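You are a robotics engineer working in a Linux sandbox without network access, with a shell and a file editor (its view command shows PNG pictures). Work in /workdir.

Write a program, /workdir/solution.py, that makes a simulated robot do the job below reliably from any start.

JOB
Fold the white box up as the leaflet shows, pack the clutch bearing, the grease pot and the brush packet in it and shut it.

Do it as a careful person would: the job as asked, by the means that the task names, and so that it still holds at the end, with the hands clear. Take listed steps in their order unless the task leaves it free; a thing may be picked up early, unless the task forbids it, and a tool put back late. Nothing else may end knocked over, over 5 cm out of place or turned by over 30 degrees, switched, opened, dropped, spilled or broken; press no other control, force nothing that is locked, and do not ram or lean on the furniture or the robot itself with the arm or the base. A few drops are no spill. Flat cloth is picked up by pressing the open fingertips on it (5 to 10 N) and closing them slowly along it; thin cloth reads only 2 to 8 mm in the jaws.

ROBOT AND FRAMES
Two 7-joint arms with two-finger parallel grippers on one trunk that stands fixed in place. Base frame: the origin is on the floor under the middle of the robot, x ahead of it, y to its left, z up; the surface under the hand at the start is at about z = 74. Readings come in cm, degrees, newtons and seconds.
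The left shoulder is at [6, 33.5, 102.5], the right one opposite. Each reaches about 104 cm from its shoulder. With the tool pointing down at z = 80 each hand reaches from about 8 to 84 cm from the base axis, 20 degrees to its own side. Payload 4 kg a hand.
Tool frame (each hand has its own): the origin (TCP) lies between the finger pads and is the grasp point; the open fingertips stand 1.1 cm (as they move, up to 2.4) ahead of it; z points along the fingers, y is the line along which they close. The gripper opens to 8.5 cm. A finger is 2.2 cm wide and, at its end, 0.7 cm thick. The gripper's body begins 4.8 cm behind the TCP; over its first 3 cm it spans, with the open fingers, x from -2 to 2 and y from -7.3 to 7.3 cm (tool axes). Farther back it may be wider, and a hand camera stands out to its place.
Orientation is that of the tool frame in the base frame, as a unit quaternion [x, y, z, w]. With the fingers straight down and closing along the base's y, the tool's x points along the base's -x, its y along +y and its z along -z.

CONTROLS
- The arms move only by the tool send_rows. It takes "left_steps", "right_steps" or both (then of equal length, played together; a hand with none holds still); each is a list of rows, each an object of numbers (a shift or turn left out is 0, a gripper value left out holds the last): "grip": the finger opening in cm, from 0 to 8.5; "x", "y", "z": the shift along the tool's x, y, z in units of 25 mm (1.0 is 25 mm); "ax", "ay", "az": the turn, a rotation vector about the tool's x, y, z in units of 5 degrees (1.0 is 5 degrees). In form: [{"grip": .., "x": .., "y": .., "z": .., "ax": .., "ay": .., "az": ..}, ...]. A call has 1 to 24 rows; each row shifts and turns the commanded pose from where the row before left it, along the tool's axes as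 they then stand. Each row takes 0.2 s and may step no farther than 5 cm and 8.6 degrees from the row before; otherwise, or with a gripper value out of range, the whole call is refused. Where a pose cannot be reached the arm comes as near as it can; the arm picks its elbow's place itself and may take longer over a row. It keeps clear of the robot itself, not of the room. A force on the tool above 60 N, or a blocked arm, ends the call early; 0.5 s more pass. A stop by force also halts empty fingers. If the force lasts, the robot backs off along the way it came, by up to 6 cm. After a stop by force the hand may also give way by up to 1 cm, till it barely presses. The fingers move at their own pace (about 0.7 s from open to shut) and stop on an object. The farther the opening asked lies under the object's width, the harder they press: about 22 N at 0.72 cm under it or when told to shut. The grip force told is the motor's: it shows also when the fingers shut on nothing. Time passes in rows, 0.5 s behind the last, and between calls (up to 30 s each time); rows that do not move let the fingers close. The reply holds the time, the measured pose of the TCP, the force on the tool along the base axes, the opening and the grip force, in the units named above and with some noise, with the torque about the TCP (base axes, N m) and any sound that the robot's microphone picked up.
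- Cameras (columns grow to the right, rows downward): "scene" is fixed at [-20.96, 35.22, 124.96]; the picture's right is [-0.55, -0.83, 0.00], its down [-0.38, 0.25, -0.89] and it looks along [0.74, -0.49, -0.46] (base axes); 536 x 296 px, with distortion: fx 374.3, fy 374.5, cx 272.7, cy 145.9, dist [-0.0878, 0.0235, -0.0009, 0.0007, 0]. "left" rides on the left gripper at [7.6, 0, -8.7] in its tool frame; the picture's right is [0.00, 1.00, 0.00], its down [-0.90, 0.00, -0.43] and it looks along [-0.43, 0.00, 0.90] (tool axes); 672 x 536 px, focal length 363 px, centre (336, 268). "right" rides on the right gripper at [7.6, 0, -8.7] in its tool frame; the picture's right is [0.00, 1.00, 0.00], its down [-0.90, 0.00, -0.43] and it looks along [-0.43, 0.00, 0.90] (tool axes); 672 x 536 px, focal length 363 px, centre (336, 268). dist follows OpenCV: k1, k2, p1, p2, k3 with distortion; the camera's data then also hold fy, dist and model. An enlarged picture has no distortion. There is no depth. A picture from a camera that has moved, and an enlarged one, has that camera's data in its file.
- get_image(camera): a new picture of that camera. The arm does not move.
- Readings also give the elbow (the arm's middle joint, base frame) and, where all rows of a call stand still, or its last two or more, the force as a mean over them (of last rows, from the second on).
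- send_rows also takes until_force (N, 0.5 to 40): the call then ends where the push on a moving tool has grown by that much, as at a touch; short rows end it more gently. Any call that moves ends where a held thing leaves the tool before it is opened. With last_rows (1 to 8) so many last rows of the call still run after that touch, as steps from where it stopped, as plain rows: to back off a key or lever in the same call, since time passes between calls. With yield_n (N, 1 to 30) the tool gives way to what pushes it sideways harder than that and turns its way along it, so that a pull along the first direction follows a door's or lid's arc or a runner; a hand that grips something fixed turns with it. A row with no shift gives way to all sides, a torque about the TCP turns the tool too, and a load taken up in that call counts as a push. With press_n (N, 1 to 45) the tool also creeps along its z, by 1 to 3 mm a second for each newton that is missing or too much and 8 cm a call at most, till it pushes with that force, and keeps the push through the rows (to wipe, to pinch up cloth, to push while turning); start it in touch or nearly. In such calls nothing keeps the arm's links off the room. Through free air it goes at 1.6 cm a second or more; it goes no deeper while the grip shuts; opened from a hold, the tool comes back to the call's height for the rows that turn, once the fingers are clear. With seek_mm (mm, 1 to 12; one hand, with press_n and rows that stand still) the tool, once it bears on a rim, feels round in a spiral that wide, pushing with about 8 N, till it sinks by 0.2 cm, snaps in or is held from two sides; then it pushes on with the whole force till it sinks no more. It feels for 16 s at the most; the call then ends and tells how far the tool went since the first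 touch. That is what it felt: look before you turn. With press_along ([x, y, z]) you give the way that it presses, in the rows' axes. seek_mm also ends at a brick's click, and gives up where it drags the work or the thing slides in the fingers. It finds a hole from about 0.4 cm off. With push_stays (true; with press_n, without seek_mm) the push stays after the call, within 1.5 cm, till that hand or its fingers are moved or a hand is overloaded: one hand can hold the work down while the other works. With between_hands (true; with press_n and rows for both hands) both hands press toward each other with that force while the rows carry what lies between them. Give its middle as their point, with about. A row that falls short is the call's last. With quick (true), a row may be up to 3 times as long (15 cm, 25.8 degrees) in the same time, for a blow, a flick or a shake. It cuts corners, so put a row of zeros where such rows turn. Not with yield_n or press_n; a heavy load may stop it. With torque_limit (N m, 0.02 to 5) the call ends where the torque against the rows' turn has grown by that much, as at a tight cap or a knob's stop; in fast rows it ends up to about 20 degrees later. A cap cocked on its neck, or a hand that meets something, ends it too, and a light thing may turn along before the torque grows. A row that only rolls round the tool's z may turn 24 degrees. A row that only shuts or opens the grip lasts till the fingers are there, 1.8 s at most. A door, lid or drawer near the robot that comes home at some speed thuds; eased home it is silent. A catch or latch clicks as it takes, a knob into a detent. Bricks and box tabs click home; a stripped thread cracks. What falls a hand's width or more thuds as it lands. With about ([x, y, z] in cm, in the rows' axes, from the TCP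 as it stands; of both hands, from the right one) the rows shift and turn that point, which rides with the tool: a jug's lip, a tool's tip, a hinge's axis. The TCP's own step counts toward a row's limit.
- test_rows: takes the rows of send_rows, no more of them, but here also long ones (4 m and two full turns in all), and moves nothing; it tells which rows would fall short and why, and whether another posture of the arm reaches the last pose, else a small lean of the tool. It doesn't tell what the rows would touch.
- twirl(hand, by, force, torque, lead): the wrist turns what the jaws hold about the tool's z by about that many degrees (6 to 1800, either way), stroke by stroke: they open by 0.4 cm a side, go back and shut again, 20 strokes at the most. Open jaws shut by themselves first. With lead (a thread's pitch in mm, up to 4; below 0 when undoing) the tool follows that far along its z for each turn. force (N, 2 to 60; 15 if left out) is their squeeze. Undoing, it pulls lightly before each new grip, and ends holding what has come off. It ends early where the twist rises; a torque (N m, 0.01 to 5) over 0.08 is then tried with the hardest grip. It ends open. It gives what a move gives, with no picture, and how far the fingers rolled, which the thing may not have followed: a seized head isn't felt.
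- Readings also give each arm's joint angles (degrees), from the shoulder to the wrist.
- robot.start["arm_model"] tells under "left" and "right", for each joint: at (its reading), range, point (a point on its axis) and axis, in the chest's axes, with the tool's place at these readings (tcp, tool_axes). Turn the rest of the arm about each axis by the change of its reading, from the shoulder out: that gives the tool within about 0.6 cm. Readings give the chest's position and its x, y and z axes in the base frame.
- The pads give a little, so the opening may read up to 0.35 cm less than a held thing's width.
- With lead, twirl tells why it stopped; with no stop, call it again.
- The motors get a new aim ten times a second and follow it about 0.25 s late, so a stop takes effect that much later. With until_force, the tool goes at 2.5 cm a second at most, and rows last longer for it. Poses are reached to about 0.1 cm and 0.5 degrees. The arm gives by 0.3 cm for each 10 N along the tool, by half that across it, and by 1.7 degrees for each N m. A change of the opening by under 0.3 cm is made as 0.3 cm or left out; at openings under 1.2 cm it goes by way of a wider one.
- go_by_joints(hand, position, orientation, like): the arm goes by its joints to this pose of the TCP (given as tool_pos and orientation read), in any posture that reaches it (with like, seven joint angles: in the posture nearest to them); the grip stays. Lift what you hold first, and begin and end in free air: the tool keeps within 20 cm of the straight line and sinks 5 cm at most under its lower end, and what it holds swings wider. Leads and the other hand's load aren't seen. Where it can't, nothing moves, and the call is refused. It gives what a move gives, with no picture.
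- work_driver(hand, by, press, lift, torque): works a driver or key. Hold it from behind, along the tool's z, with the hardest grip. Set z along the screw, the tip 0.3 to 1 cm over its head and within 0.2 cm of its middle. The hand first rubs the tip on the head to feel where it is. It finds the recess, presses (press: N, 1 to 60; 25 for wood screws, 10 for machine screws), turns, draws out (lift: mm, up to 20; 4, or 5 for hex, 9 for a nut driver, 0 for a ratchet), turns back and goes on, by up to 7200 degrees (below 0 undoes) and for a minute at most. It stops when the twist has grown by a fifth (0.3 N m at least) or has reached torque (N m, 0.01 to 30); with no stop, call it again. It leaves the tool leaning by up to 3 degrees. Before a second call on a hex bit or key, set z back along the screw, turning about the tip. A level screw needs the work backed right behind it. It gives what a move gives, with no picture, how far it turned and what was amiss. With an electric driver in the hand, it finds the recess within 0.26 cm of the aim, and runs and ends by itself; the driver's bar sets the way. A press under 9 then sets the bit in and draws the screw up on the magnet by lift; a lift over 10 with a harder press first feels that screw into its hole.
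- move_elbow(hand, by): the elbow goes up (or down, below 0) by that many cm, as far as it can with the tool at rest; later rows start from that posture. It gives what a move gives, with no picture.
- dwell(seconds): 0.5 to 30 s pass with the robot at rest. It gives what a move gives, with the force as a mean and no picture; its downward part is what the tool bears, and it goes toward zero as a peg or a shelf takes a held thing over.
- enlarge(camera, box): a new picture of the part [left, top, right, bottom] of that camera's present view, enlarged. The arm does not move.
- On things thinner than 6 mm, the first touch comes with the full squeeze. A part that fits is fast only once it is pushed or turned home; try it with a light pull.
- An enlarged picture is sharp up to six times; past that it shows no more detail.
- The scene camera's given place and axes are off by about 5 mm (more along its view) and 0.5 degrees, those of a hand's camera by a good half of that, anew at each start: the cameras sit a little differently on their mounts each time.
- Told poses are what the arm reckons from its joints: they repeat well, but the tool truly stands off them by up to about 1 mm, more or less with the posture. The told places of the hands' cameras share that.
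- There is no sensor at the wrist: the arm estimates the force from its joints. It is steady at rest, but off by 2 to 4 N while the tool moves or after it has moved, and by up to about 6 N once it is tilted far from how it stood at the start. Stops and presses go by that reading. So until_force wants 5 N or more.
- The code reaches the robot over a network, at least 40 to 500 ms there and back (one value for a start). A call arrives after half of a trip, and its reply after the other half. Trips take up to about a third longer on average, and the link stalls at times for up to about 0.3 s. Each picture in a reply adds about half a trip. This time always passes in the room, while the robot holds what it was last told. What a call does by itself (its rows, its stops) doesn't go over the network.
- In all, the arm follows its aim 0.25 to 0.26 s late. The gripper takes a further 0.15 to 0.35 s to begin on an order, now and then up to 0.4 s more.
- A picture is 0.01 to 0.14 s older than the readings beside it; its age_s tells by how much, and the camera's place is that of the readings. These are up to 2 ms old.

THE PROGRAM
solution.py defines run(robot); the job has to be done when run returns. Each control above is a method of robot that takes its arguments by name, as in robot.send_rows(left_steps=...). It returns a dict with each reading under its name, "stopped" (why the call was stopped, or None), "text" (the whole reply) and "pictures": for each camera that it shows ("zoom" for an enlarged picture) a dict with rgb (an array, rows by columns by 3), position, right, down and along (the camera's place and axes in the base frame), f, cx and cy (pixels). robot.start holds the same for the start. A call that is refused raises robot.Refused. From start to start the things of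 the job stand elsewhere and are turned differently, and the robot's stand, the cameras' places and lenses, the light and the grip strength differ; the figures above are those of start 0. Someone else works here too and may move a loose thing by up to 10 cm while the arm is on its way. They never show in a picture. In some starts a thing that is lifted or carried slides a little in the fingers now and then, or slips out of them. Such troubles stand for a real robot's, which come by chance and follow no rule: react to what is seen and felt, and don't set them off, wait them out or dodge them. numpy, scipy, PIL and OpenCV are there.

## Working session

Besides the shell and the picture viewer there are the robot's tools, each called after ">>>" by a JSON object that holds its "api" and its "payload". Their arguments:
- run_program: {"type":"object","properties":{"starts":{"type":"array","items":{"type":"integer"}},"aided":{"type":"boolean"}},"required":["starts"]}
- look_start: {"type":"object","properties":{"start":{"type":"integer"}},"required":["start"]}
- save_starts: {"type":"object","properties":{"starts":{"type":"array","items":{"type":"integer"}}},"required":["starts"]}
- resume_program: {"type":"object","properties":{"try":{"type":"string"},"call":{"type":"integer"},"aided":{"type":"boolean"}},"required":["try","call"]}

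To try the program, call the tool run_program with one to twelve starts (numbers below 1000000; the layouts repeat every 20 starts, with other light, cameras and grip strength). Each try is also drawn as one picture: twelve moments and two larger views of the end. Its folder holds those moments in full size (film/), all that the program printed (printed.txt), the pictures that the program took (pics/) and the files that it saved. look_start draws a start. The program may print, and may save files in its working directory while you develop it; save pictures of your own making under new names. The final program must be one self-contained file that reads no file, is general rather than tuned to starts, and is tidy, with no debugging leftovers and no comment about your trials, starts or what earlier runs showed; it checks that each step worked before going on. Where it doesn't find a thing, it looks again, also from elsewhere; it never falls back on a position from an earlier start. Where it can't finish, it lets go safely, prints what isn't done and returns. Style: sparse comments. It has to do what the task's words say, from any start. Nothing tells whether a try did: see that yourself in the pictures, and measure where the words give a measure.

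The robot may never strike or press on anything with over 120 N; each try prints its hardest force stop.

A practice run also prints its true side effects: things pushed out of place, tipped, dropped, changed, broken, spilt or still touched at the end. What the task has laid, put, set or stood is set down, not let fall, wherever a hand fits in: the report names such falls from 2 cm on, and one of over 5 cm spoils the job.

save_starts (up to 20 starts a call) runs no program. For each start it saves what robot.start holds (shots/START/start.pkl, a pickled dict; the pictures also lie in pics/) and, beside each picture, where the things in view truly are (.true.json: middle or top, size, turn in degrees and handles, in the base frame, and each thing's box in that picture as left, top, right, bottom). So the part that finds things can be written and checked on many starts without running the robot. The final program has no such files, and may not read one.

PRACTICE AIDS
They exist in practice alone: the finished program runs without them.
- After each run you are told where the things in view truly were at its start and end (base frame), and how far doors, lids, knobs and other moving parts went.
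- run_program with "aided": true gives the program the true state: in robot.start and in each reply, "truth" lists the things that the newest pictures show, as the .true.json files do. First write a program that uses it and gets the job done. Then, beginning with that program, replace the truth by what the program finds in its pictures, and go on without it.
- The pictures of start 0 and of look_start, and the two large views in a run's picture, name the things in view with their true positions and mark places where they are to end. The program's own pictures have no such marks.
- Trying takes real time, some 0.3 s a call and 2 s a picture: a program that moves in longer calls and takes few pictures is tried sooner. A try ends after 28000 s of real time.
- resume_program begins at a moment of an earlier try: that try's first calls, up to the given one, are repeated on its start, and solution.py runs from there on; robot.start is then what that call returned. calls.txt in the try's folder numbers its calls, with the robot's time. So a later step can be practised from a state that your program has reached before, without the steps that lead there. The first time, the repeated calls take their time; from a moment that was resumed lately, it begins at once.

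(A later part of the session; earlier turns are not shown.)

View /tmp/m.png

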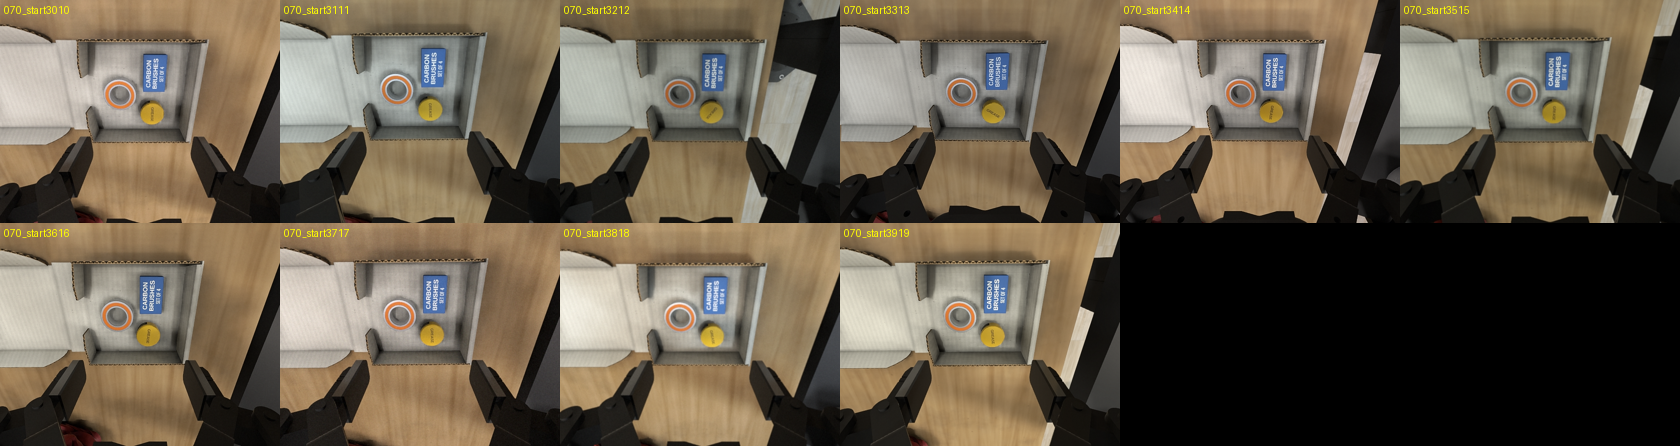

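View /tmp/n.png

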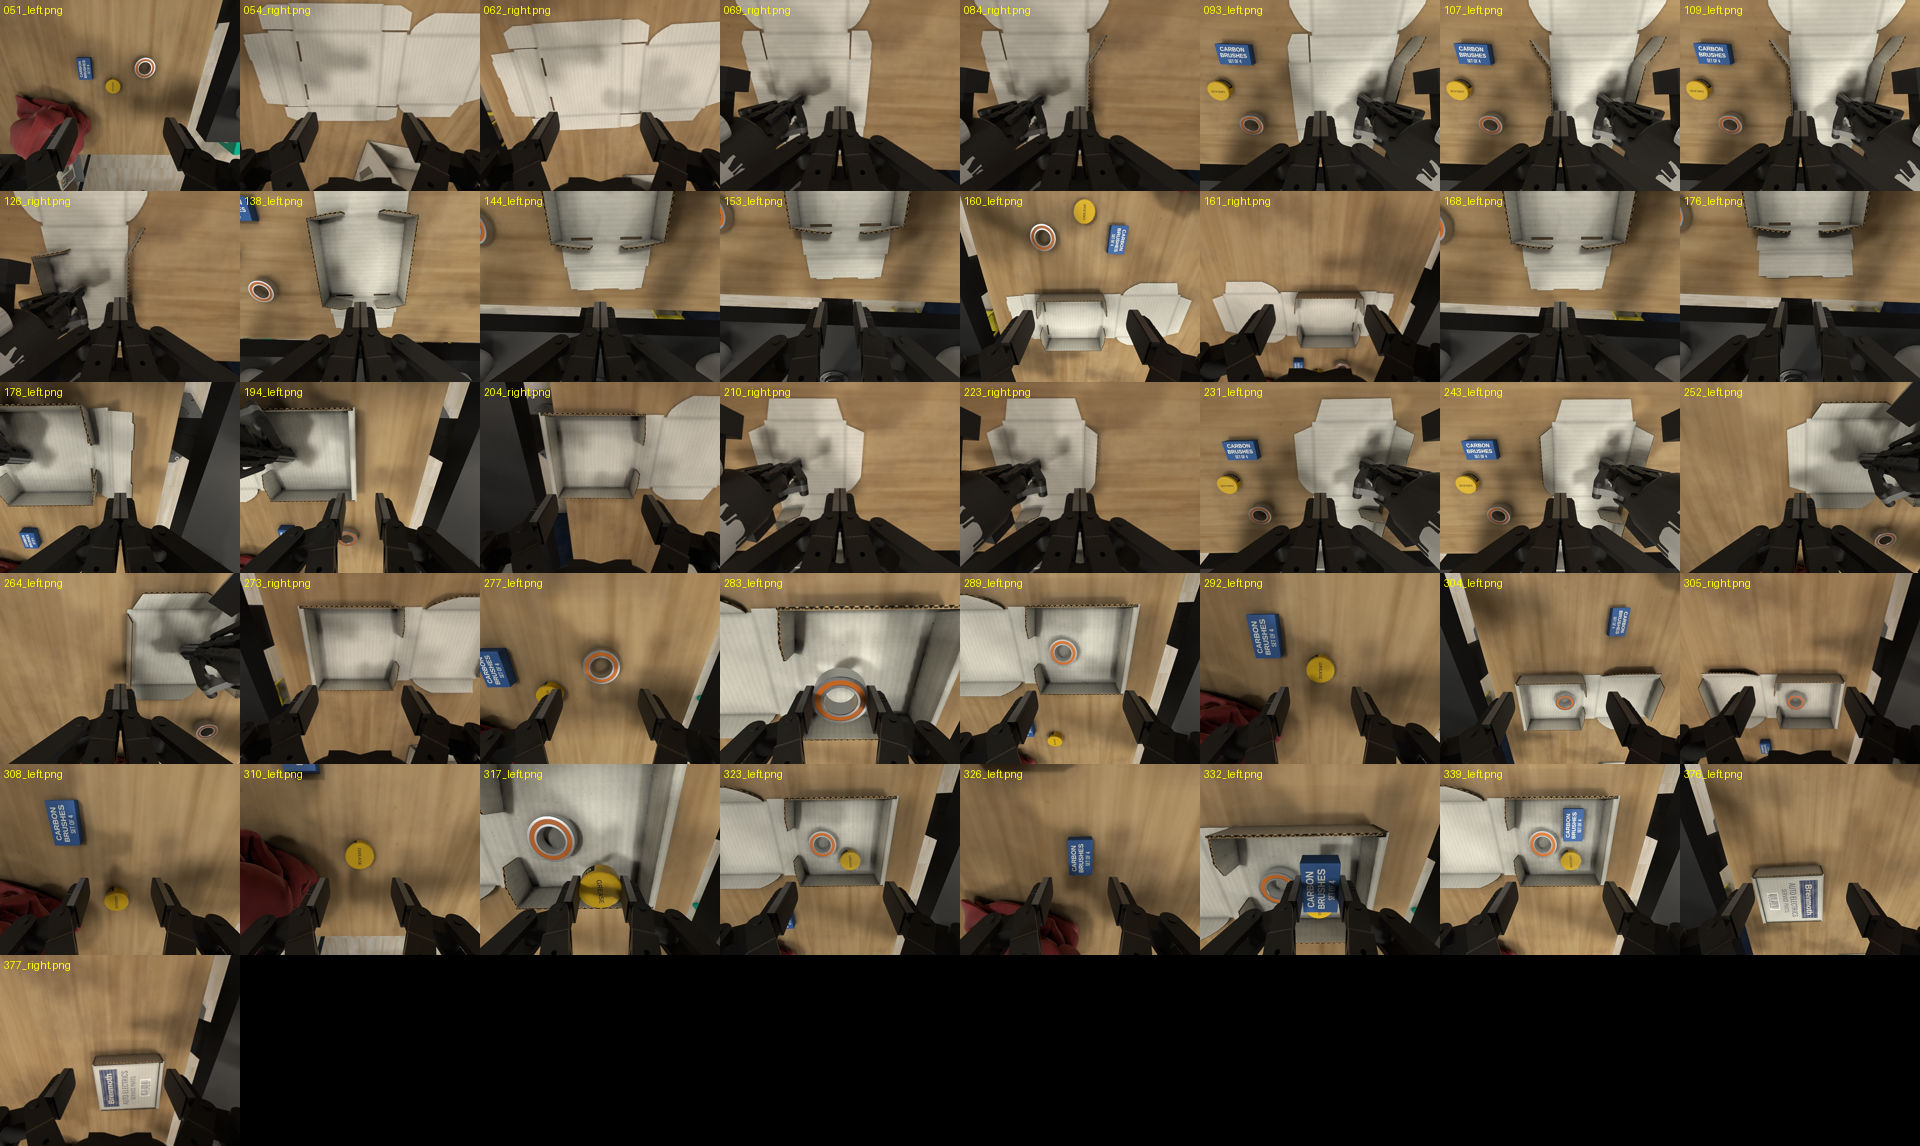

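>>> {"api": "run_program", "payload": {"starts": [41260,52381,63402,74523,85644,96765,107886,118907,130028,141149,152276,163399], "aided": false}}

```text
start 41260: the program ran to its end; ended at 683 s after 323 calls; force stops 0; side effects: none; picture: runs/071_start41260/film.png
truly, at the start (base frame, cm): white box middle [38.1, -9.7, 74.1], turned -71.0 degrees; clutch bearing middle [32.6, 7.3, 74.9], turned -85.0 degrees; white box inside top [38.3, -9.7, 74.3], turned -71.0 degrees; grease pot middle [38.8, 14.3, 74.9], turned 98.0 degrees; brush packet middle [48.2, 14.6, 74.9], turned 7.0 degrees; white box right back ear middle [50.9, -15.6, 74.1], turned to 0.0 degrees (shut 90.0, open 0.0); white box right side middle [41.3, -19.0, 74.1], turned to 0.0 degrees (shut 90.0, open 0.0); white box right lid wing middle [60.2, -11.4, 74.1], turned to 0.0 degrees (shut 90.0, open 0.0); white box back wall middle [47.8, -6.4, 74.1], turned to -0.0 degrees (shut 90.0, open 0.0); red t-shirt middle [59.1, 42.9, 79.3], its own corners (two of the hem, then the upper outer ends) [[68.6, 40.2, 74.2], [63.7, 42.0, 74.1], [68.9, 51.1, 75.3], [66.9, 47.7, 74.4]], the middle of its top edge [56.6, 42.7, 83.3], 11% lying open; white box lid middle [57.0, -3.2, 74.1], turned to 0.0 degrees (shut 90.0, open 0.0); white box right front ear middle [31.4, -22.4, 74.1], turned to -0.0 degrees (shut 90.0, open 0.0); box leaflet middle [59.9, -46.5, 87.3], turned -86.0 degrees; white box left back ear middle [44.6, 2.8, 74.1], turned to 0.0 degrees (shut 90.0, open 0.0); white box front wall middle [28.4, -13.1, 74.1], turned to -0.0 degrees (shut 90.0, open 0.0); white box lid flap middle [65.8, -0.1, 74.1], turned to 0.0 degrees (shut 90.0, open 0.0)
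truly, at the end (base frame, cm): white box left lid wing middle [39.5, 9.5, 76.7], turned to 87.2 degrees (shut 90.0, open 0.0); white box right lid wing middle [40.6, -5.0, 76.7], turned to 87.3 degrees (shut 90.0, open 0.0); white box right side middle [40.4, -5.4, 76.3], turned to 89.5 degrees (shut 90.0, open 0.0); white box left side middle [39.3, 9.9, 76.3], turned to 89.3 degrees (shut 90.0, open 0.0); white box lid middle [40.3, 2.3, 78.3], turned to 90.1 degrees (shut 90.0, open 0.0); white box wall top middle [32.0, 1.6, 78.4], turned to 81.9 degrees (shut 90.0, open 0.0); white box back wall middle [48.0, 2.8, 76.3], turned to 90.6 degrees (shut 90.0, open 0.0); white box lid flap middle [32.9, 1.7, 76.5], turned to 96.4 degrees (shut 90.0, open 0.0); white box inner wall middle [32.4, 1.7, 76.4], turned to 97.0 degrees (shut 90.0, open 0.0); white box front wall middle [31.7, 1.6, 76.3], turned to 89.4 degrees (shut 90.0, open 0.0); red t-shirt middle [59.1, 42.9, 79.3], its own corners (two of the hem, then the upper outer ends) [[68.6, 40.2, 74.2], [63.7, 42.0, 74.1], [68.9, 51.1, 75.3], [66.9, 47.7, 74.4]], the middle of its top edge [56.6, 42.7, 83.3], 11% lying open; box leaflet middle [59.9, -46.5, 87.3], turned -86.0 degrees
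truly, parts that move: white box right back ear turns from 90 (shut) to 0 (open) degrees: 0 at the start, -56.6 to 147.9 on the way, 90 at the end; white box right side turns from 90 (shut) to 0 (open) degrees: 0 at the start, 0 to 153.8 on the way, 89.5 at the end; white box right lid wing turns from 90 (shut) to 0 (open) degrees: 0 at the start, 0 to 105.2 on the way, 87.3 at the end; white box back wall turns from 90 (shut) to 0 (open) degrees: -0 at the start, -0.2 to 90.7 on the way, 90.6 at the end; white box lid turns from 90 (shut) to 0 (open) degrees: 0 at the start, -47.1 to 90.1 on the way, 90.1 at the end; white box right front ear turns from 90 (shut) to 0 (open) degrees: -0 at the start, -56.7 to 146 on the way, 89.5 at the end; white box left back ear turns from 90 (shut) to 0 (open) degrees: 0 at the start, -53.5 to 147.6 on the way, 90 at the end; white box front wall turns from 90 (shut) to 0 (open) degrees: -0 at the start, -0 to 90.6 on the way, 89.4 at the end
Trying to raise the front wall: the front wall did not come up.
The box is folded, packed and shut.

start 52381: the program ran to its end; ended at 633 s after 295 calls; force stops 0; side effects: none; picture: runs/071_start52381/film.png
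truly, at the start (base frame, cm): white box middle [43.5, -15.4, 74.1], turned -86.0 degrees; clutch bearing middle [37.6, 4.8, 74.9], turned -81.0 degrees; white box inside top [43.7, -15.4, 74.3], turned -86.0 degrees; grease pot middle [46.2, 7.5, 74.9], turned 108.0 degrees; brush packet middle [55.8, 3.2, 74.9], turned 14.0 degrees; red t-shirt middle [64.1, 38.0, 79.3], its own corners (two of the hem, then the upper outer ends) [[73.5, 35.2, 74.2], [68.7, 37.1, 74.1], [73.9, 46.1, 75.3], [71.9, 42.7, 74.4]], the middle of its top edge [61.6, 37.7, 83.3], 11% lying open; white box right side middle [44.3, -25.2, 74.1], turned to 0.0 degrees (shut 90.0, open 0.0); white box right back ear middle [54.4, -24.4, 74.1], turned to 0.0 degrees (shut 90.0, open 0.0); white box right front ear middle [33.8, -26.0, 74.1], turned to -0.0 degrees (shut 90.0, open 0.0); white box left back ear middle [53.0, -4.9, 74.1], turned to 0.0 degrees (shut 90.0, open 0.0); white box left side middle [42.8, -5.7, 74.1], turned to 0.0 degrees (shut 90.0, open 0.0); white box left lid wing middle [63.1, -5.1, 74.1], turned to 0.0 degrees (shut 90.0, open 0.0); white box back wall middle [53.8, -14.7, 74.1], turned to -0.0 degrees (shut 90.0, open 0.0); white box front wall middle [33.3, -16.2, 74.1], turned to -0.0 degrees (shut 90.0, open 0.0); white box wall top middle [30.8, -16.4, 74.1], turned to 0.0 degrees (shut 90.0, open 0.0); white box right lid wing middle [64.4, -22.7, 74.1], turned to 0.0 degrees (shut 90.0, open 0.0)
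truly, at the end (base frame, cm): white box inside top [39.8, -0.3, 74.3], turned -94.0 degrees; white box left lid wing middle [40.3, 6.9, 76.6], turned to 87.3 degrees (shut 90.0, open 0.0); white box right lid wing middle [39.3, -7.6, 76.6], turned to 87.2 degrees (shut 90.0, open 0.0); white box left side middle [40.2, 7.3, 76.3], turned to 89.6 degrees (shut 90.0, open 0.0); white box right side middle [39.0, -8.0, 76.3], turned to 89.1 degrees (shut 90.0, open 0.0); white box lid middle [40.0, -0.3, 78.2], turned to 90.4 degrees (shut 90.0, open 0.0); white box wall top middle [31.8, 0.3, 78.4], turned to 82.1 degrees (shut 90.0, open 0.0); white box back wall middle [47.7, -0.9, 76.3], turned to 90.6 degrees (shut 90.0, open 0.0); white box lid flap middle [32.8, 0.2, 76.4], turned to 100.5 degrees (shut 90.0, open 0.0); white box inner wall middle [32.1, 0.3, 76.4], turned to 96.8 degrees (shut 90.0, open 0.0); white box front wall middle [31.4, 0.3, 76.3], turned to 89.4 degrees (shut 90.0, open 0.0); red t-shirt middle [64.1, 38.0, 79.3], its own corners (two of the hem, then the upper outer ends) [[73.5, 35.2, 74.2], [68.7, 37.1, 74.1], [73.9, 46.1, 75.3], [71.9, 42.7, 74.4]], the middle of its top edge [61.6, 37.7, 83.3], 11% lying open
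truly, parts that move: white box right side turns from 90 (shut) to 0 (open) degrees: 0 at the start, 0 to 155.1 on the way, 89.1 at the end; white box right back ear turns from 90 (shut) to 0 (open) degrees: 0 at the start, -61 to 147 on the way, 90 at the end; white box right front ear turns from 90 (shut) to 0 (open) degrees: -0 at the start, -61 to 149.6 on the way, 89.5 at the end; white box left back ear turns from 90 (shut) to 0 (open) degrees: 0 at the start, -54.7 to 147.4 on the way, 90 at the end; white box left side turns from 90 (shut) to 0 (open) degrees: 0 at the start, 0 to 153.2 on the way, 89.6 at the end; white box left lid wing turns from 90 (shut) to 0 (open) degrees: 0 at the start, 0 to 99.8 on the way, 87.3 at the end; white box back wall turns from 90 (shut) to 0 (open) degrees: -0 at the start, -0.2 to 90.6 on the way, 90.6 at the end; white box front wall turns from 90 (shut) to 0 (open) degrees: -0 at the start, -0 to 90.4 on the way, 89.4 at the end
The box is folded, packed and shut.

start 63402: the program ran to its end; ended at 665 s after 327 calls; force stops 0; side effects: none; picture: runs/071_start63402/film.png
truly, at the start (base frame, cm): white box middle [50.9, 1.6, 74.1], turned -103.0 degrees; clutch bearing middle [42.1, 23.7, 74.9], turned -65.0 degrees; white box inside top [51.0, 1.6, 74.3], turned -103.0 degrees; grease pot middle [51.1, 19.9, 74.9], turned 121.0 degrees; brush packet middle [61.9, 19.5, 74.9], turned -6.0 degrees; red t-shirt middle [69.1, 52.9, 79.3], its own corners (two of the hem, then the upper outer ends) [[78.6, 50.2, 74.2], [73.7, 52.0, 74.1], [78.9, 61.1, 75.3], [76.9, 57.7, 74.4]], the middle of its top edge [66.6, 52.7, 83.3], 11% lying open; white box right side middle [48.8,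 -7.9, 74.1], turned to 0.0 degrees (shut 90.0, open 0.0); white box right front ear middle [38.5, -5.6, 74.1], turned to -0.0 degrees (shut 90.0, open 0.0); white box right back ear middle [58.7, -10.1, 74.1], turned to 0.0 degrees (shut 90.0, open 0.0); white box front wall middle [40.8, 3.9, 74.1], turned to -0.0 degrees (shut 90.0, open 0.0); white box wall top middle [38.5, 4.4, 74.1], turned to 0.0 degrees (shut 90.0, open 0.0); white box inner wall middle [36.1, 4.9, 74.1], turned to 0.0 degrees (shut 90.0, open 0.0); white box back wall middle [60.9, -0.6, 74.1], turned to -0.0 degrees (shut 90.0, open 0.0); white box left side middle [53.0, 11.2, 74.1], turned to 0.0 degrees (shut 90.0, open 0.0); white box left front ear middle [42.8, 13.4, 74.1], turned to -0.0 degrees (shut 90.0, open 0.0); white box right lid wing middle [68.8, -11.4, 74.1], turned to 0.0 degrees (shut 90.0, open 0.0)
truly, at the end (base frame, cm): white box inside top [39.1, 11.3, 74.3], turned -89.0 degrees; white box right lid wing middle [39.4, 4.1, 76.6], turned to 87.2 degrees (shut 90.0, open 0.0); white box left lid wing middle [39.0, 18.6, 76.6], turned to 87.2 degrees (shut 90.0, open 0.0); white box right side middle [39.2, 3.7, 76.3], turned to 89.1 degrees (shut 90.0, open 0.0); white box left side middle [38.8, 19.0, 76.3], turned to 89.1 degrees (shut 90.0, open 0.0); white box lid middle [39.4, 11.3, 78.2], turned to 90.6 degrees (shut 90.0, open 0.0); white box wall top middle [31.1, 11.1, 78.4], turned to 82.1 degrees (shut 90.0, open 0.0); white box back wall middle [47.1, 11.5, 76.3], turned to 90.6 degrees (shut 90.0, open 0.0); white box lid flap middle [32.1, 11.2, 76.4], turned to 99.5 degrees (shut 90.0, open 0.0); white box inner wall middle [31.5, 11.2, 76.4],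 turned to 96.8 degrees (shut 90.0, open 0.0); white box front wall middle [30.8, 11.1, 76.3], turned to 89.3 degrees (shut 90.0, open 0.0); red t-shirt middle [69.1, 52.9, 79.3], its own corners (two of the hem, then the upper outer ends) [[78.6, 50.2, 74.2], [73.7, 52.0, 74.1], [78.9, 61.1, 75.3], [76.9, 57.7, 74.4]], the middle of its top edge [66.6, 52.7, 83.3], 11% lying open
truly, parts that move: white box right side turns from 90 (shut) to 0 (open) degrees: 0 at the start, 0 to 153 on the way, 89.1 at the end; white box right front ear turns from 90 (shut) to 0 (open) degrees: -0 at the start, -54 to 146.6 on the way, 89.5 at the end; white box right back ear turns from 90 (shut) to 0 (open) degrees: 0 at the start, -53.9 to 146.8 on the way, 90 at the end; white box front wall turns from 90 (shut) to 0 (open) degrees: -0 at the start, -0 to 90.1 on the way, 89.3 at the end; white box wall top turns from 90 (shut) to 0 (open) degrees: 0 at the start, 0 to 97.5 on the way, 82.1 at the end; white box inner wall turns from 90 (shut) to 0 (open) degrees: 0 at the start, 0 to 109.9 on the way, 96.8 at the end; white box back wall turns from 90 (shut) to 0 (open) degrees: -0 at the start, -0.1 to 90.6 on the way, 90.6 at the end; white box left side turns from 90 (shut) to 0 (open) degrees: 0 at the start, 0 to 154.3 on the way, 89.1 at the end
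Trying to pack the things: the clutch bearing does not lie in its place.
The box is folded, packed and shut.

start 74523: the program ran to its end; ended at 707 s after 310 calls; force stops 0; side effects: none; picture: runs/071_start74523/film.png
truly, at the start (base frame, cm): white box middle [39.8, -20.9, 74.1], turned -78.0 degrees; clutch bearing middle [32.6, 4.5, 74.9], turned -89.0 degrees; white box inside top [40.0, -20.8, 74.3], turned -78.0 degrees; grease pot middle [43.4, 2.1, 74.9], turned 73.0 degrees; brush packet middle [50.6, 1.4, 74.9], turned -25.0 degrees; white box right back ear middle [51.9, -28.2, 74.1], turned to 0.0 degrees (shut 90.0, open 0.0); white box right lid wing middle [61.6, -25.1, 74.1], turned to 0.0 degrees (shut 90.0, open 0.0); white box back wall middle [49.9, -18.7, 74.1], turned to -0.0 degrees (shut 90.0, open 0.0); white box right side middle [41.9, -30.4, 74.1], turned to 0.0 degrees (shut 90.0, open 0.0); white box lid middle [59.4, -16.6, 74.1], turned to 0.0 degrees (shut 90.0, open 0.0); box leaflet middle [64.6, -55.6, 87.3], turned -91.0 degrees; white box lid flap middle [68.5, -14.6, 74.1], turned to 0.0 degrees (shut 90.0, open 0.0); white box left back ear middle [47.7, -9.2, 74.1], turned to 0.0 degrees (shut 90.0, open 0.0); white box left lid wing middle [57.8, -7.9, 74.1], turned to 0.0 degrees (shut 90.0, open 0.0); white box right front ear middle [31.7, -32.6, 74.1], turned to -0.0 degrees (shut 90.0, open 0.0); white box left side middle [37.8, -11.3, 74.1], turned to 0.0 degrees (shut 90.0, open 0.0)
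truly, at the end (base frame, cm): white box left lid wing middle [39.8, 7.2, 76.6], turned to 87.4 degrees (shut 90.0, open 0.0); white box left side middle [39.6, 7.5, 76.3], turned to 89.8 degrees (shut 90.0, open 0.0); white box right lid wing middle [40.0, -7.4, 76.6], turned to 87.4 degrees (shut 90.0, open 0.0); white box right side middle [39.8, -7.8, 76.3], turned to 89.9 degrees (shut 90.0, open 0.0); white box lid middle [40.1, -0.1, 78.2], turned to 90.3 degrees (shut 90.0, open 0.0); white box back wall middle [47.8, 0.0, 76.3], turned to 90.6 degrees (shut 90.0, open 0.0); white box wall top middle [31.8, -0.2, 78.4], turned to 81.4 degrees (shut 90.0, open 0.0); white box lid flap middle [32.8, -0.2, 76.5], turned to 98.3 degrees (shut 90.0, open 0.0); white box inner wall middle [32.2, -0.2, 76.4], turned to 97.5 degrees (shut 90.0, open 0.0); white box front wall middle [31.5, -0.2, 76.3], turned to 89.4 degrees (shut 90.0, open 0.0); red t-shirt middle [59.1, 32.9, 79.3], its own corners (two of the hem, then the upper outer ends) [[68.6, 30.2, 74.2], [63.7, 32.0, 74.1], [68.9, 41.1, 75.3], [66.9, 37.7, 74.4]], the middle of its top edge [56.6, 32.7, 83.3], 11% lying open
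truly, parts that move: white box right back ear turns from 90 (shut) to 0 (open) degrees: 0 at the start, -60.7 to 148.9 on the way, 90 at the end; white box right lid wing turns from 90 (shut) to 0 (open) degrees: 0 at the start, 0 to 99.2 on the way, 87.4 at the end; white box back wall turns from 90 (shut) to 0 (open) degrees: -0 at the start, -0.2 to 90.6 on the way, 90.6 at the end; white box right side turns from 90 (shut) to 0 (open) degrees: 0 at the start, 0 to 155 on the way, 89.9 at the end; white box lid turns from 90 (shut) to 0 (open) degrees: 0 at the start, -8.7 to 90.3 on the way, 90.3 at the end; white box lid flap turns from 90 (shut) to 0 (open) degrees: 0 at the start, 0 to 165 on the way, 98.3 at the end; white box left back ear turns from 90 (shut) to 0 (open) degrees: 0 at the start, -58 to 149.2 on the way, 90 at the end; white box left lid wing turns from 90 (shut) to 0 (open) degrees: 0 at the start, 0 to 96.5 on the way, 87.4 at the end
Trying to pack the things: the brush packet is not in the fingers.
The box is folded, packed and shut.

start 85644: the program ran to its end; ended at 636 s after 293 calls; force stops 0; side effects: none; picture: runs/071_start85644/film.png
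truly, at the start (base frame, cm): white box middle [43.9, -13.9, 74.1], turned -93.0 degrees; clutch bearing middle [38.2, 7.2, 74.9], turned -96.0 degrees; white box inside top [44.1, -14.0, 74.3], turned -93.0 degrees; grease pot middle [45.5, 6.5, 74.9], turned 104.0 degrees; brush packet middle [53.5, 9.7, 74.9], turned -26.0 degrees; white box right side middle [43.3, -23.7, 74.1], turned to 0.0 degrees (shut 90.0, open 0.0); white box front wall middle [33.6, -13.3, 74.1], turned to -0.0 degrees (shut 90.0, open 0.0); white box right front ear middle [32.9, -23.1, 74.1], turned to -0.0 degrees (shut 90.0, open 0.0); white box wall top middle [31.2, -13.2, 74.1], turned to 0.0 degrees (shut 90.0, open 0.0); white box back wall middle [54.2, -14.6, 74.1], turned to -0.0 degrees (shut 90.0, open 0.0); white box right back ear middle [53.5, -24.3, 74.1], turned to 0.0 degrees (shut 90.0, open 0.0); white box left side middle [44.5, -4.2, 74.1], turned to 0.0 degrees (shut 90.0, open 0.0); white box inner wall middle [28.8, -13.1, 74.1], turned to 0.0 degrees (shut 90.0, open 0.0); white box left front ear middle [34.0, -3.6, 74.1], turned to -0.0 degrees (shut 90.0, open 0.0); white box left back ear middle [54.7, -4.8, 74.1], turned to 0.0 degrees (shut 90.0, open 0.0); white box lid middle [63.9, -15.1, 74.1], turned to 0.0 degrees (shut 90.0, open 0.0)
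truly, at the end (base frame, cm): white box inside top [39.9, 0.0, 74.3], turned -89.0 degrees; white box left lid wing middle [39.8, 7.3, 76.6], turned to 87.3 degrees (shut 90.0, open 0.0); white box right lid wing middle [40.0, -7.2, 76.6], turned to 87.4 degrees (shut 90.0, open 0.0); white box left side middle [39.6, 7.7, 76.3], turned to 89.3 degrees (shut 90.0, open 0.0); white box right side middle [39.8, -7.6, 76.3], turned to 89.8 degrees (shut 90.0, open 0.0); white box lid middle [40.1, 0.0, 78.2], turned to 90.6 degrees (shut 90.0, open 0.0); white box back wall middle [47.8, 0.2, 76.3], turned to 90.6 degrees (shut 90.0, open 0.0); white box wall top middle [31.8, -0.1, 78.4], turned to 82.2 degrees (shut 90.0, open 0.0); white box lid flap middle [32.9, -0.1, 76.4], turned to 100.8 degrees (shut 90.0, open 0.0); white box inner wall middle [32.2, -0.1, 76.4], turned to 96.7 degrees (shut 90.0, open 0.0); white box front wall middle [31.5, -0.1, 76.3], turned to 89.3 degrees (shut 90.0, open 0.0); red t-shirt middle [64.1, 37.9, 79.3], its own corners (two of the hem, then the upper outer ends) [[73.6, 35.2, 74.2], [68.7, 37.0, 74.1], [73.9, 46.1, 75.3], [71.9, 42.7, 74.4]], the middle of its top edge [61.6, 37.7, 83.3], 11% lying open
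truly, parts that move: white box right side turns from 90 (shut) to 0 (open) degrees: 0 at the start, 0 to 155 on the way, 89.8 at the end; white box front wall turns from 90 (shut) to 0 (open) degrees: -0 at the start, -0 to 90.4 on the way, 89.3 at the end; white box right front ear turns from 90 (shut) to 0 (open) degrees: -0 at the start, -60.9 to 147.8 on the way, 89.5 at the end; white box wall top turns from 90 (shut) to 0 (open) degrees: 0 at the start, 0 to 97.9 on the way, 82.2 at the end; white box back wall turns from 90 (shut) to 0 (open) degrees: -0 at the start, -0.3 to 90.6 on the way, 90.6 at the end; white box right back ear turns from 90 (shut) to 0 (open) degrees: 0 at the start, -60.8 to 149.4 on the way, 90 at the end; white box left side turns from 90 (shut) to 0 (open) degrees: 0 at the start, 0 to 155.2 on the way, 89.3 at the end; white box inner wall turns from 90 (shut) to 0 (open) degrees: 0 at the start, 0 to 106.5 on the way, 96.7 at the end
The box is folded, packed and shut.

start 96765: the program ran to its end; ended at 654 s after 339 calls; force stops 0; side effects: none; picture: runs/071_start96765/film.png
truly, at the start (base frame, cm): white box middle [50.3, -0.1, 74.1], turned -69.0 degrees; clutch bearing middle [42.5, 24.4, 74.9], turned -94.0 degrees; white box inside top [50.5, -0.1, 74.3], turned -69.0 degrees; grease pot middle [52.2, 21.6, 74.9], turned 123.0 degrees; brush packet middle [62.1, 22.9, 74.9], turned 20.0 degrees; white box right side middle [53.8, -9.3, 74.1], turned to 0.0 degrees (shut 90.0, open 0.0); white box right front ear middle [44.0, -13.0, 74.1], turned to -0.0 degrees (shut 90.0, open 0.0); white box right back ear middle [63.3, -5.6, 74.1], turned to 0.0 degrees (shut 90.0, open 0.0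); red t-shirt middle [69.1, 52.9, 79.3], its own corners (two of the hem, then the upper outer ends) [[78.6, 50.2, 74.2], [73.7, 52.0, 74.1], [78.9, 61.1, 75.3], [76.9, 57.7, 74.4]], the middle of its top edge [66.6, 52.7, 83.3], 11% lying open; white box front wall middle [40.7, -3.8, 74.1], turned to -0.0 degrees (shut 90.0, open 0.0); white box back wall middle [59.9, 3.5, 74.1], turned to -0.0 degrees (shut 90.0, open 0.0); white box wall top middle [38.4, -4.6, 74.1], turned to 0.0 degrees (shut 90.0, open 0.0); white box inner wall middle [36.2, -5.5, 74.1], turned to 0.0 degrees (shut 90.0, open 0.0); white box left side middle [46.9, 9.0, 74.1], turned to 0.0 degrees (shut 90.0, open 0.0); white box right lid wing middle [72.4, -1.2, 74.1], turned to 0.0 degrees (shut 90.0, open 0.0); white box left front ear middle [37.1, 5.3, 74.1], turned to -0.0 degrees (shut 90.0, open 0.0)
truly, at the end (base frame, cm): white box inside top [40.1, 10.1, 74.3], turned -85.0 degrees; white box left lid wing middle [39.5, 17.4, 76.6], turned to 87.3 degrees (shut 90.0, open 0.0); white box left side middle [39.2, 17.8, 76.3], turned to 89.1 degrees (shut 90.0, open 0.0); white box right lid wing middle [40.8, 2.9, 76.6], turned to 87.3 degrees (shut 90.0, open 0.0); white box right side middle [40.6, 2.5, 76.3], turned to 89.4 degrees (shut 90.0, open 0.0); white box lid middle [40.4, 10.2, 78.2], turned to 90.8 degrees (shut 90.0, open 0.0); white box back wall middle [48.0, 10.9, 76.3], turned to 90.5 degrees (shut 90.0, open 0.0); white box wall top middle [32.1, 9.4, 78.4], turned to 81.7 degrees (shut 90.0, open 0.0); white box lid flap middle [33.1, 9.5, 76.4], turned to 99.6 degrees (shut 90.0, open 0.0); white box inner wall middle [32.5, 9.5, 76.4], turned to 97.2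 degrees (shut 90.0, open 0.0); white box front wall middle [31.8, 9.4, 76.3], turned to 89.4 degrees (shut 90.0, open 0.0); red t-shirt middle [69.1, 52.9, 79.3], its own corners (two of the hem, then the upper outer ends) [[78.6, 50.2, 74.2], [73.7, 52.0, 74.1], [78.9, 61.1, 75.3], [76.9, 57.7, 74.4]], the middle of its top edge [66.6, 52.7, 83.3], 11% lying open
truly, parts that move: white box right side turns from 90 (shut) to 0 (open) degrees: 0 at the start, 0 to 153.4 on the way, 89.4 at the end; white box right front ear turns from 90 (shut) to 0 (open) degrees: -0 at the start, -55.5 to 145.8 on the way, 89.5 at the end; white box right back ear turns from 90 (shut) to 0 (open) degrees: 0 at the start, -55.4 to 147.4 on the way, 89.9 at the end; white box front wall turns from 90 (shut) to 0 (open) degrees: -0 at the start, -0 to 90.5 on the way, 89.4 at the end; white box back wall turns from 90 (shut) to 0 (open) degrees: -0 at the start, -0.3 to 90.6 on the way, 90.5 at the end; white box wall top turns from 90 (shut) to 0 (open) degrees: 0 at the start, -0.1 to 98 on the way, 81.7 at the end; white box inner wall turns from 90 (shut) to 0 (open) degrees: 0 at the start, 0 to 109.2 on the way, 97.2 at the end; white box left side turns from 90 (shut) to 0 (open) degrees: 0 at the start, 0 to 154.3 on the way, 89.1 at the end
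Trying to raise the front wall: the front wall did not come up.
Trying to pack the things: the clutch bearing does not lie in its place.
The box is folded, packed and shut.

start 107886: the program ran to its end; ended at 617 s after 307 calls; force stops 0; side effects: none; picture: runs/071_start107886/film.png
truly, at the start (base frame, cm): white box middle [47.5, -25.3, 74.1], turned -83.0 degrees; clutch bearing middle [37.9, -0.4, 74.9], turned -84.0 degrees; white box inside top [47.6, -25.3, 74.3], turned -83.0 degrees; grease pot middle [47.3, -2.1, 74.9], turned 101.0 degrees; brush packet middle [56.1, 2.4, 74.9], turned -34.0 degrees; white box right back ear middle [58.8, -33.6, 74.1], turned to 0.0 degrees (shut 90.0, open 0.0); box leaflet middle [68.4, -58.0, 87.3], turned -88.0 degrees; white box right side middle [48.7, -35.0, 74.1], turned to 0.0 degrees (shut 90.0, open 0.0); white box right lid wing middle [68.7, -31.4, 74.1], turned to 0.0 degrees (shut 90.0, open 0.0); white box back wall middle [57.7, -24.0, 74.1], turned to -0.0 degrees (shut 90.0, open 0.0); white box right front ear middle [38.3, -36.3, 74.1], turned to -0.0 degrees (shut 90.0, open 0.0); red t-shirt middle [64.1, 33.0, 79.3], its own corners (two of the hem, then the upper outer ends) [[73.5, 30.2, 74.2], [68.7, 32.1, 74.1], [73.9, 41.1, 75.3], [71.9, 37.7, 74.4]], the middle of its top edge [61.6, 32.7, 83.3], 11% lying open; white box lid middle [67.3, -22.7, 74.1], turned to 0.0 degrees (shut 90.0, open 0.0); white box front wall middle [37.3, -26.6, 74.1], turned to -0.0 degrees (shut 90.0, open 0.0); white box left back ear middle [56.4, -14.3, 74.1], turned to 0.0 degrees (shut 90.0, open 0.0); white box wall top middle [34.9, -26.9, 74.1], turned to 0.0 degrees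 (shut 90.0, open 0.0)
truly, at the end (base frame, cm): white box middle [39.3, 2.2, 74.1], turned -89.0 degrees; white box inside top [39.5, 2.2, 74.3], turned -89.0 degrees; white box left lid wing middle [39.4, 9.5, 76.6], turned to 87.3 degrees (shut 90.0, open 0.0); white box left side middle [39.2, 9.8, 76.3], turned to 89.6 degrees (shut 90.0, open 0.0); white box right lid wing middle [39.6, -5.1, 76.6], turned to 87.2 degrees (shut 90.0, open 0.0); white box right side middle [39.4, -5.5, 76.3], turned to 89.1 degrees (shut 90.0, open 0.0); white box lid middle [39.7, 2.2, 78.2], turned to 90.4 degrees (shut 90.0, open 0.0); white box back wall middle [47.4, 2.3, 76.3], turned to 90.6 degrees (shut 90.0, open 0.0); white box wall top middle [31.4, 2.1, 78.4], turned to 82.0 degrees (shut 90.0, open 0.0); white box lid flap middle [32.4, 2.1, 76.5], turned to 99.3 degrees (shut 90.0, open 0.0); white box inner wall middle [31.8, 2.1, 76.4], turned to 96.9 degrees (shut 90.0, open 0.0); white box front wall middle [31.1, 2.1, 76.3], turned to 89.4 degrees (shut 90.0, open 0.0); red t-shirt middle [64.1, 33.0, 79.3], its own corners (two of the hem, then the upper outer ends) [[73.5, 30.2, 74.2], [68.7, 32.1, 74.1], [73.9, 41.1, 75.3], [71.9, 37.7, 74.4]], the middle of its top edge [61.6, 32.7, 83.3], 11% lying open
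truly, parts that move: white box right back ear turns from 90 (shut) to 0 (open) degrees: 0 at the start, -52.2 to 146.2 on the way, 90 at the end; white box right side turns from 90 (shut) to 0 (open) degrees: 0 at the start, 0 to 152.5 on the way, 89.1 at the end; white box right lid wing turns from 90 (shut) to 0 (open) degrees: 0 at the start, 0 to 97.4 on the way, 87.2 at the end; white box back wall turns from 90 (shut) to 0 (open) degrees: -0 at the start, -0.2 to 90.6 on the way, 90.6 at the end; white box right front ear turns from 90 (shut) to 0 (open) degrees: -0 at the start, -52.3 to 148.4 on the way, 89.5 at the end; white box lid turns from 90 (shut) to 0 (open) degrees: 0 at the start, -9.7 to 90.4 on the way, 90.4 at the end; white box front wall turns from 90 (shut) to 0 (open) degrees: -0 at the start, -0 to 90.6 on the way, 89.4 at the end; white box left back ear turns from 90 (shut) to 0 (open) degrees: 0 at the start, -61.5 to 149.6 on the way, 90 at the end
Trying to find the blank and make room round it: the clutch bearing is not in the fingers.
The box is folded, packed and shut.

start 118907: the program ran to its end; ended at 657 s after 333 calls; force stops 0; side effects: none; picture: runs/071_start118907/film.png
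truly, at the start (base frame, cm): white box middle [47.4, -0.3, 74.1], turned -91.0 degrees; clutch bearing middle [38.8, 20.5, 74.9], turned -108.0 degrees; white box inside top [47.6, -0.3, 74.3], turned -91.0 degrees; grease pot middle [46.3, 19.7, 74.9], turned 86.0 degrees; brush packet middle [54.8, 24.9, 74.9], turned -33.0 degrees; white box right back ear middle [57.4, -10.3, 74.1], turned to 0.0 degrees (shut 90.0, open 0.0); white box right side middle [47.2, -10.1, 74.1], turned to 0.0 degrees (shut 90.0, open 0.0); white box back wall middle [57.7, -0.5, 74.1], turned to -0.0 degrees (shut 90.0, open 0.0); white box right lid wing middle [67.5, -9.6, 74.1], turned to 0.0 degrees (shut 90.0, open 0.0); white box right front ear middle [36.7, -9.8, 74.1], turned to -0.0 degrees (shut 90.0, open 0.0); white box lid middle [67.4, -0.8, 74.1], turned to 0.0 degrees (shut 90.0, open 0.0); white box front wall middle [37.1, 0.0, 74.1], turned to -0.0 degrees (shut 90.0, open 0.0); white box left back ear middle [57.8, 9.2, 74.1], turned to 0.0 degrees (shut 90.0, open 0.0); white box left side middle [47.6, 9.5, 74.1], turned to 0.0 degrees (shut 90.0, open 0.0); white box wall top middle [34.7, 0.0, 74.1], turned to 0.0 degrees (shut 90.0, open 0.0); white box left lid wing middle [67.9, 8.0, 74.1], turned to 0.0 degrees (shut 90.0, open 0.0)
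truly, at the end (base frame, cm): white box right lid wing middle [39.7, 2.5, 76.7], turned to 87.3 degrees (shut 90.0, open 0.0); white box right side middle [39.6, 2.1, 76.3], turned to 89.6 degrees (shut 90.0, open 0.0); white box left lid wing middle [39.5, 17.1, 76.7], turned to 87.2 degrees (shut 90.0, open 0.0); white box left side middle [39.3, 17.5, 76.3], turned to 89.3 degrees (shut 90.0, open 0.0); white box lid middle [39.9, 9.8, 78.3], turned to 90.0 degrees (shut 90.0, open 0.0); white box wall top middle [31.6, 9.7, 78.4], turned to 80.8 degrees (shut 90.0, open 0.0); white box back wall middle [47.6, 9.9, 76.3], turned to 90.6 degrees (shut 90.0, open 0.0); white box lid flap middle [32.6, 9.7, 76.6], turned to 99.8 degrees (shut 90.0, open 0.0); white box inner wall middle [32.0, 9.7, 76.4], turned to 98.1 degrees (shut 90.0, open 0.0); white box front wall middle [31.3, 9.7, 76.3], turned to 89.4 degrees (shut 90.0, open 0.0); red t-shirt middle [64.1, 52.9, 79.3], its own corners (two of the hem, then the upper outer ends) [[73.6, 50.2, 74.2], [68.7, 52.0, 74.1], [73.9, 61.1, 75.3], [71.9, 57.7, 74.4]], the middle of its top edge [61.6, 52.7, 83.3], 11% lying open; box leaflet middle [64.4, -38.0, 87.3], turned -91.0 degrees
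truly, parts that move: white box right back ear turns from 90 (shut) to 0 (open) degrees: 0 at the start, -50.4 to 149 on the way, 90 at the end; white box right side turns from 90 (shut) to 0 (open) degrees: 0 at the start, 0 to 152 on the way, 89.6 at the end; white box back wall turns from 90 (shut) to 0 (open) degrees: -0 at the start, -0.2 to 90.7 on the way, 90.6 at the end; white box right lid wing turns from 90 (shut) to 0 (open) degrees: 0 at the start, 0 to 99.1 on the way, 87.3 at the end; white box right front ear turns from 90 (shut) to 0 (open) degrees: -0 at the start, -50.4 to 145.7 on the way, 89.5 at the end; white box lid turns from 90 (shut) to 0 (open) degrees: 0 at the start, -49.7 to 90 on the way, 90 at the end; white box front wall turns from 90 (shut) to 0 (open) degrees: -0 at the start, -0 to 90.6 on the way, 89.4 at the end; white box left back ear turns from 90 (shut) to 0 (open) degrees: 0 at the start, -60.2 to 147.9 on the way, 90 at the end
Trying to stand a side up: the right side did not stay up.
Trying to pack the things: the fingers met something on the way down to the brush packet.
The box is folded, packed and shut.

start 130028: the program ran to its end; ended at 617 s after 304 calls; force stops 0; side effects: none; picture: runs/071_start130028/film.png
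truly, at the start (base frame, cm): white box middle [42.1, -10.0, 74.1], turned -59.0 degrees; clutch bearing middle [33.3, 11.1, 74.9], turned -103.0 degrees; white box inside top [42.3, -9.9, 74.3], turned -59.0 degrees; grease pot middle [41.3, 14.5, 74.9], turned 82.0 degrees; brush packet middle [48.1, 13.5, 74.9], turned 6.0 degrees; white box left lid wing middle [55.1, 8.0, 74.1], turned to 0.0 degrees (shut 90.0, open 0.0); red t-shirt middle [59.1, 42.9, 79.3], its own corners (two of the hem, then the upper outer ends) [[68.5, 40.2, 74.2], [63.7, 42.1, 74.1], [68.9, 51.1, 75.3], [66.9, 47.7, 74.4]], the middle of its top edge [56.6, 42.7, 83.3], 11% lying open; white box left back ear middle [45.9, 3.6, 74.1], turned to 0.0 degrees (shut 90.0, open 0.0); white box lid middle [59.3, 0.3, 74.1], turned to 0.0 degrees (shut 90.0, open 0.0); white box right side middle [47.1, -18.3, 74.1], turned to 0.0 degrees (shut 90.0, open 0.0); white box right front ear middle [38.2, -23.7, 74.1], turned to -0.0 degrees (shut 90.0, open 0.0); white box lid flap middle [67.3, 5.1, 74.1], turned to 0.0 degrees (shut 90.0, open 0.0); white box front wall middle [33.3, -15.2, 74.1], turned to -0.0 degrees (shut 90.0, open 0.0); white box wall top middle [31.2, -16.5, 74.1], turned to 0.0 degrees (shut 90.0, open 0.0); white box inner wall middle [29.2, -17.7, 74.1], turned to 0.0 degrees (shut 90.0, open 0.0); white box back wall middle [51.0, -4.7, 74.1], turned to -0.0 degrees (shut 90.0, open 0.0)
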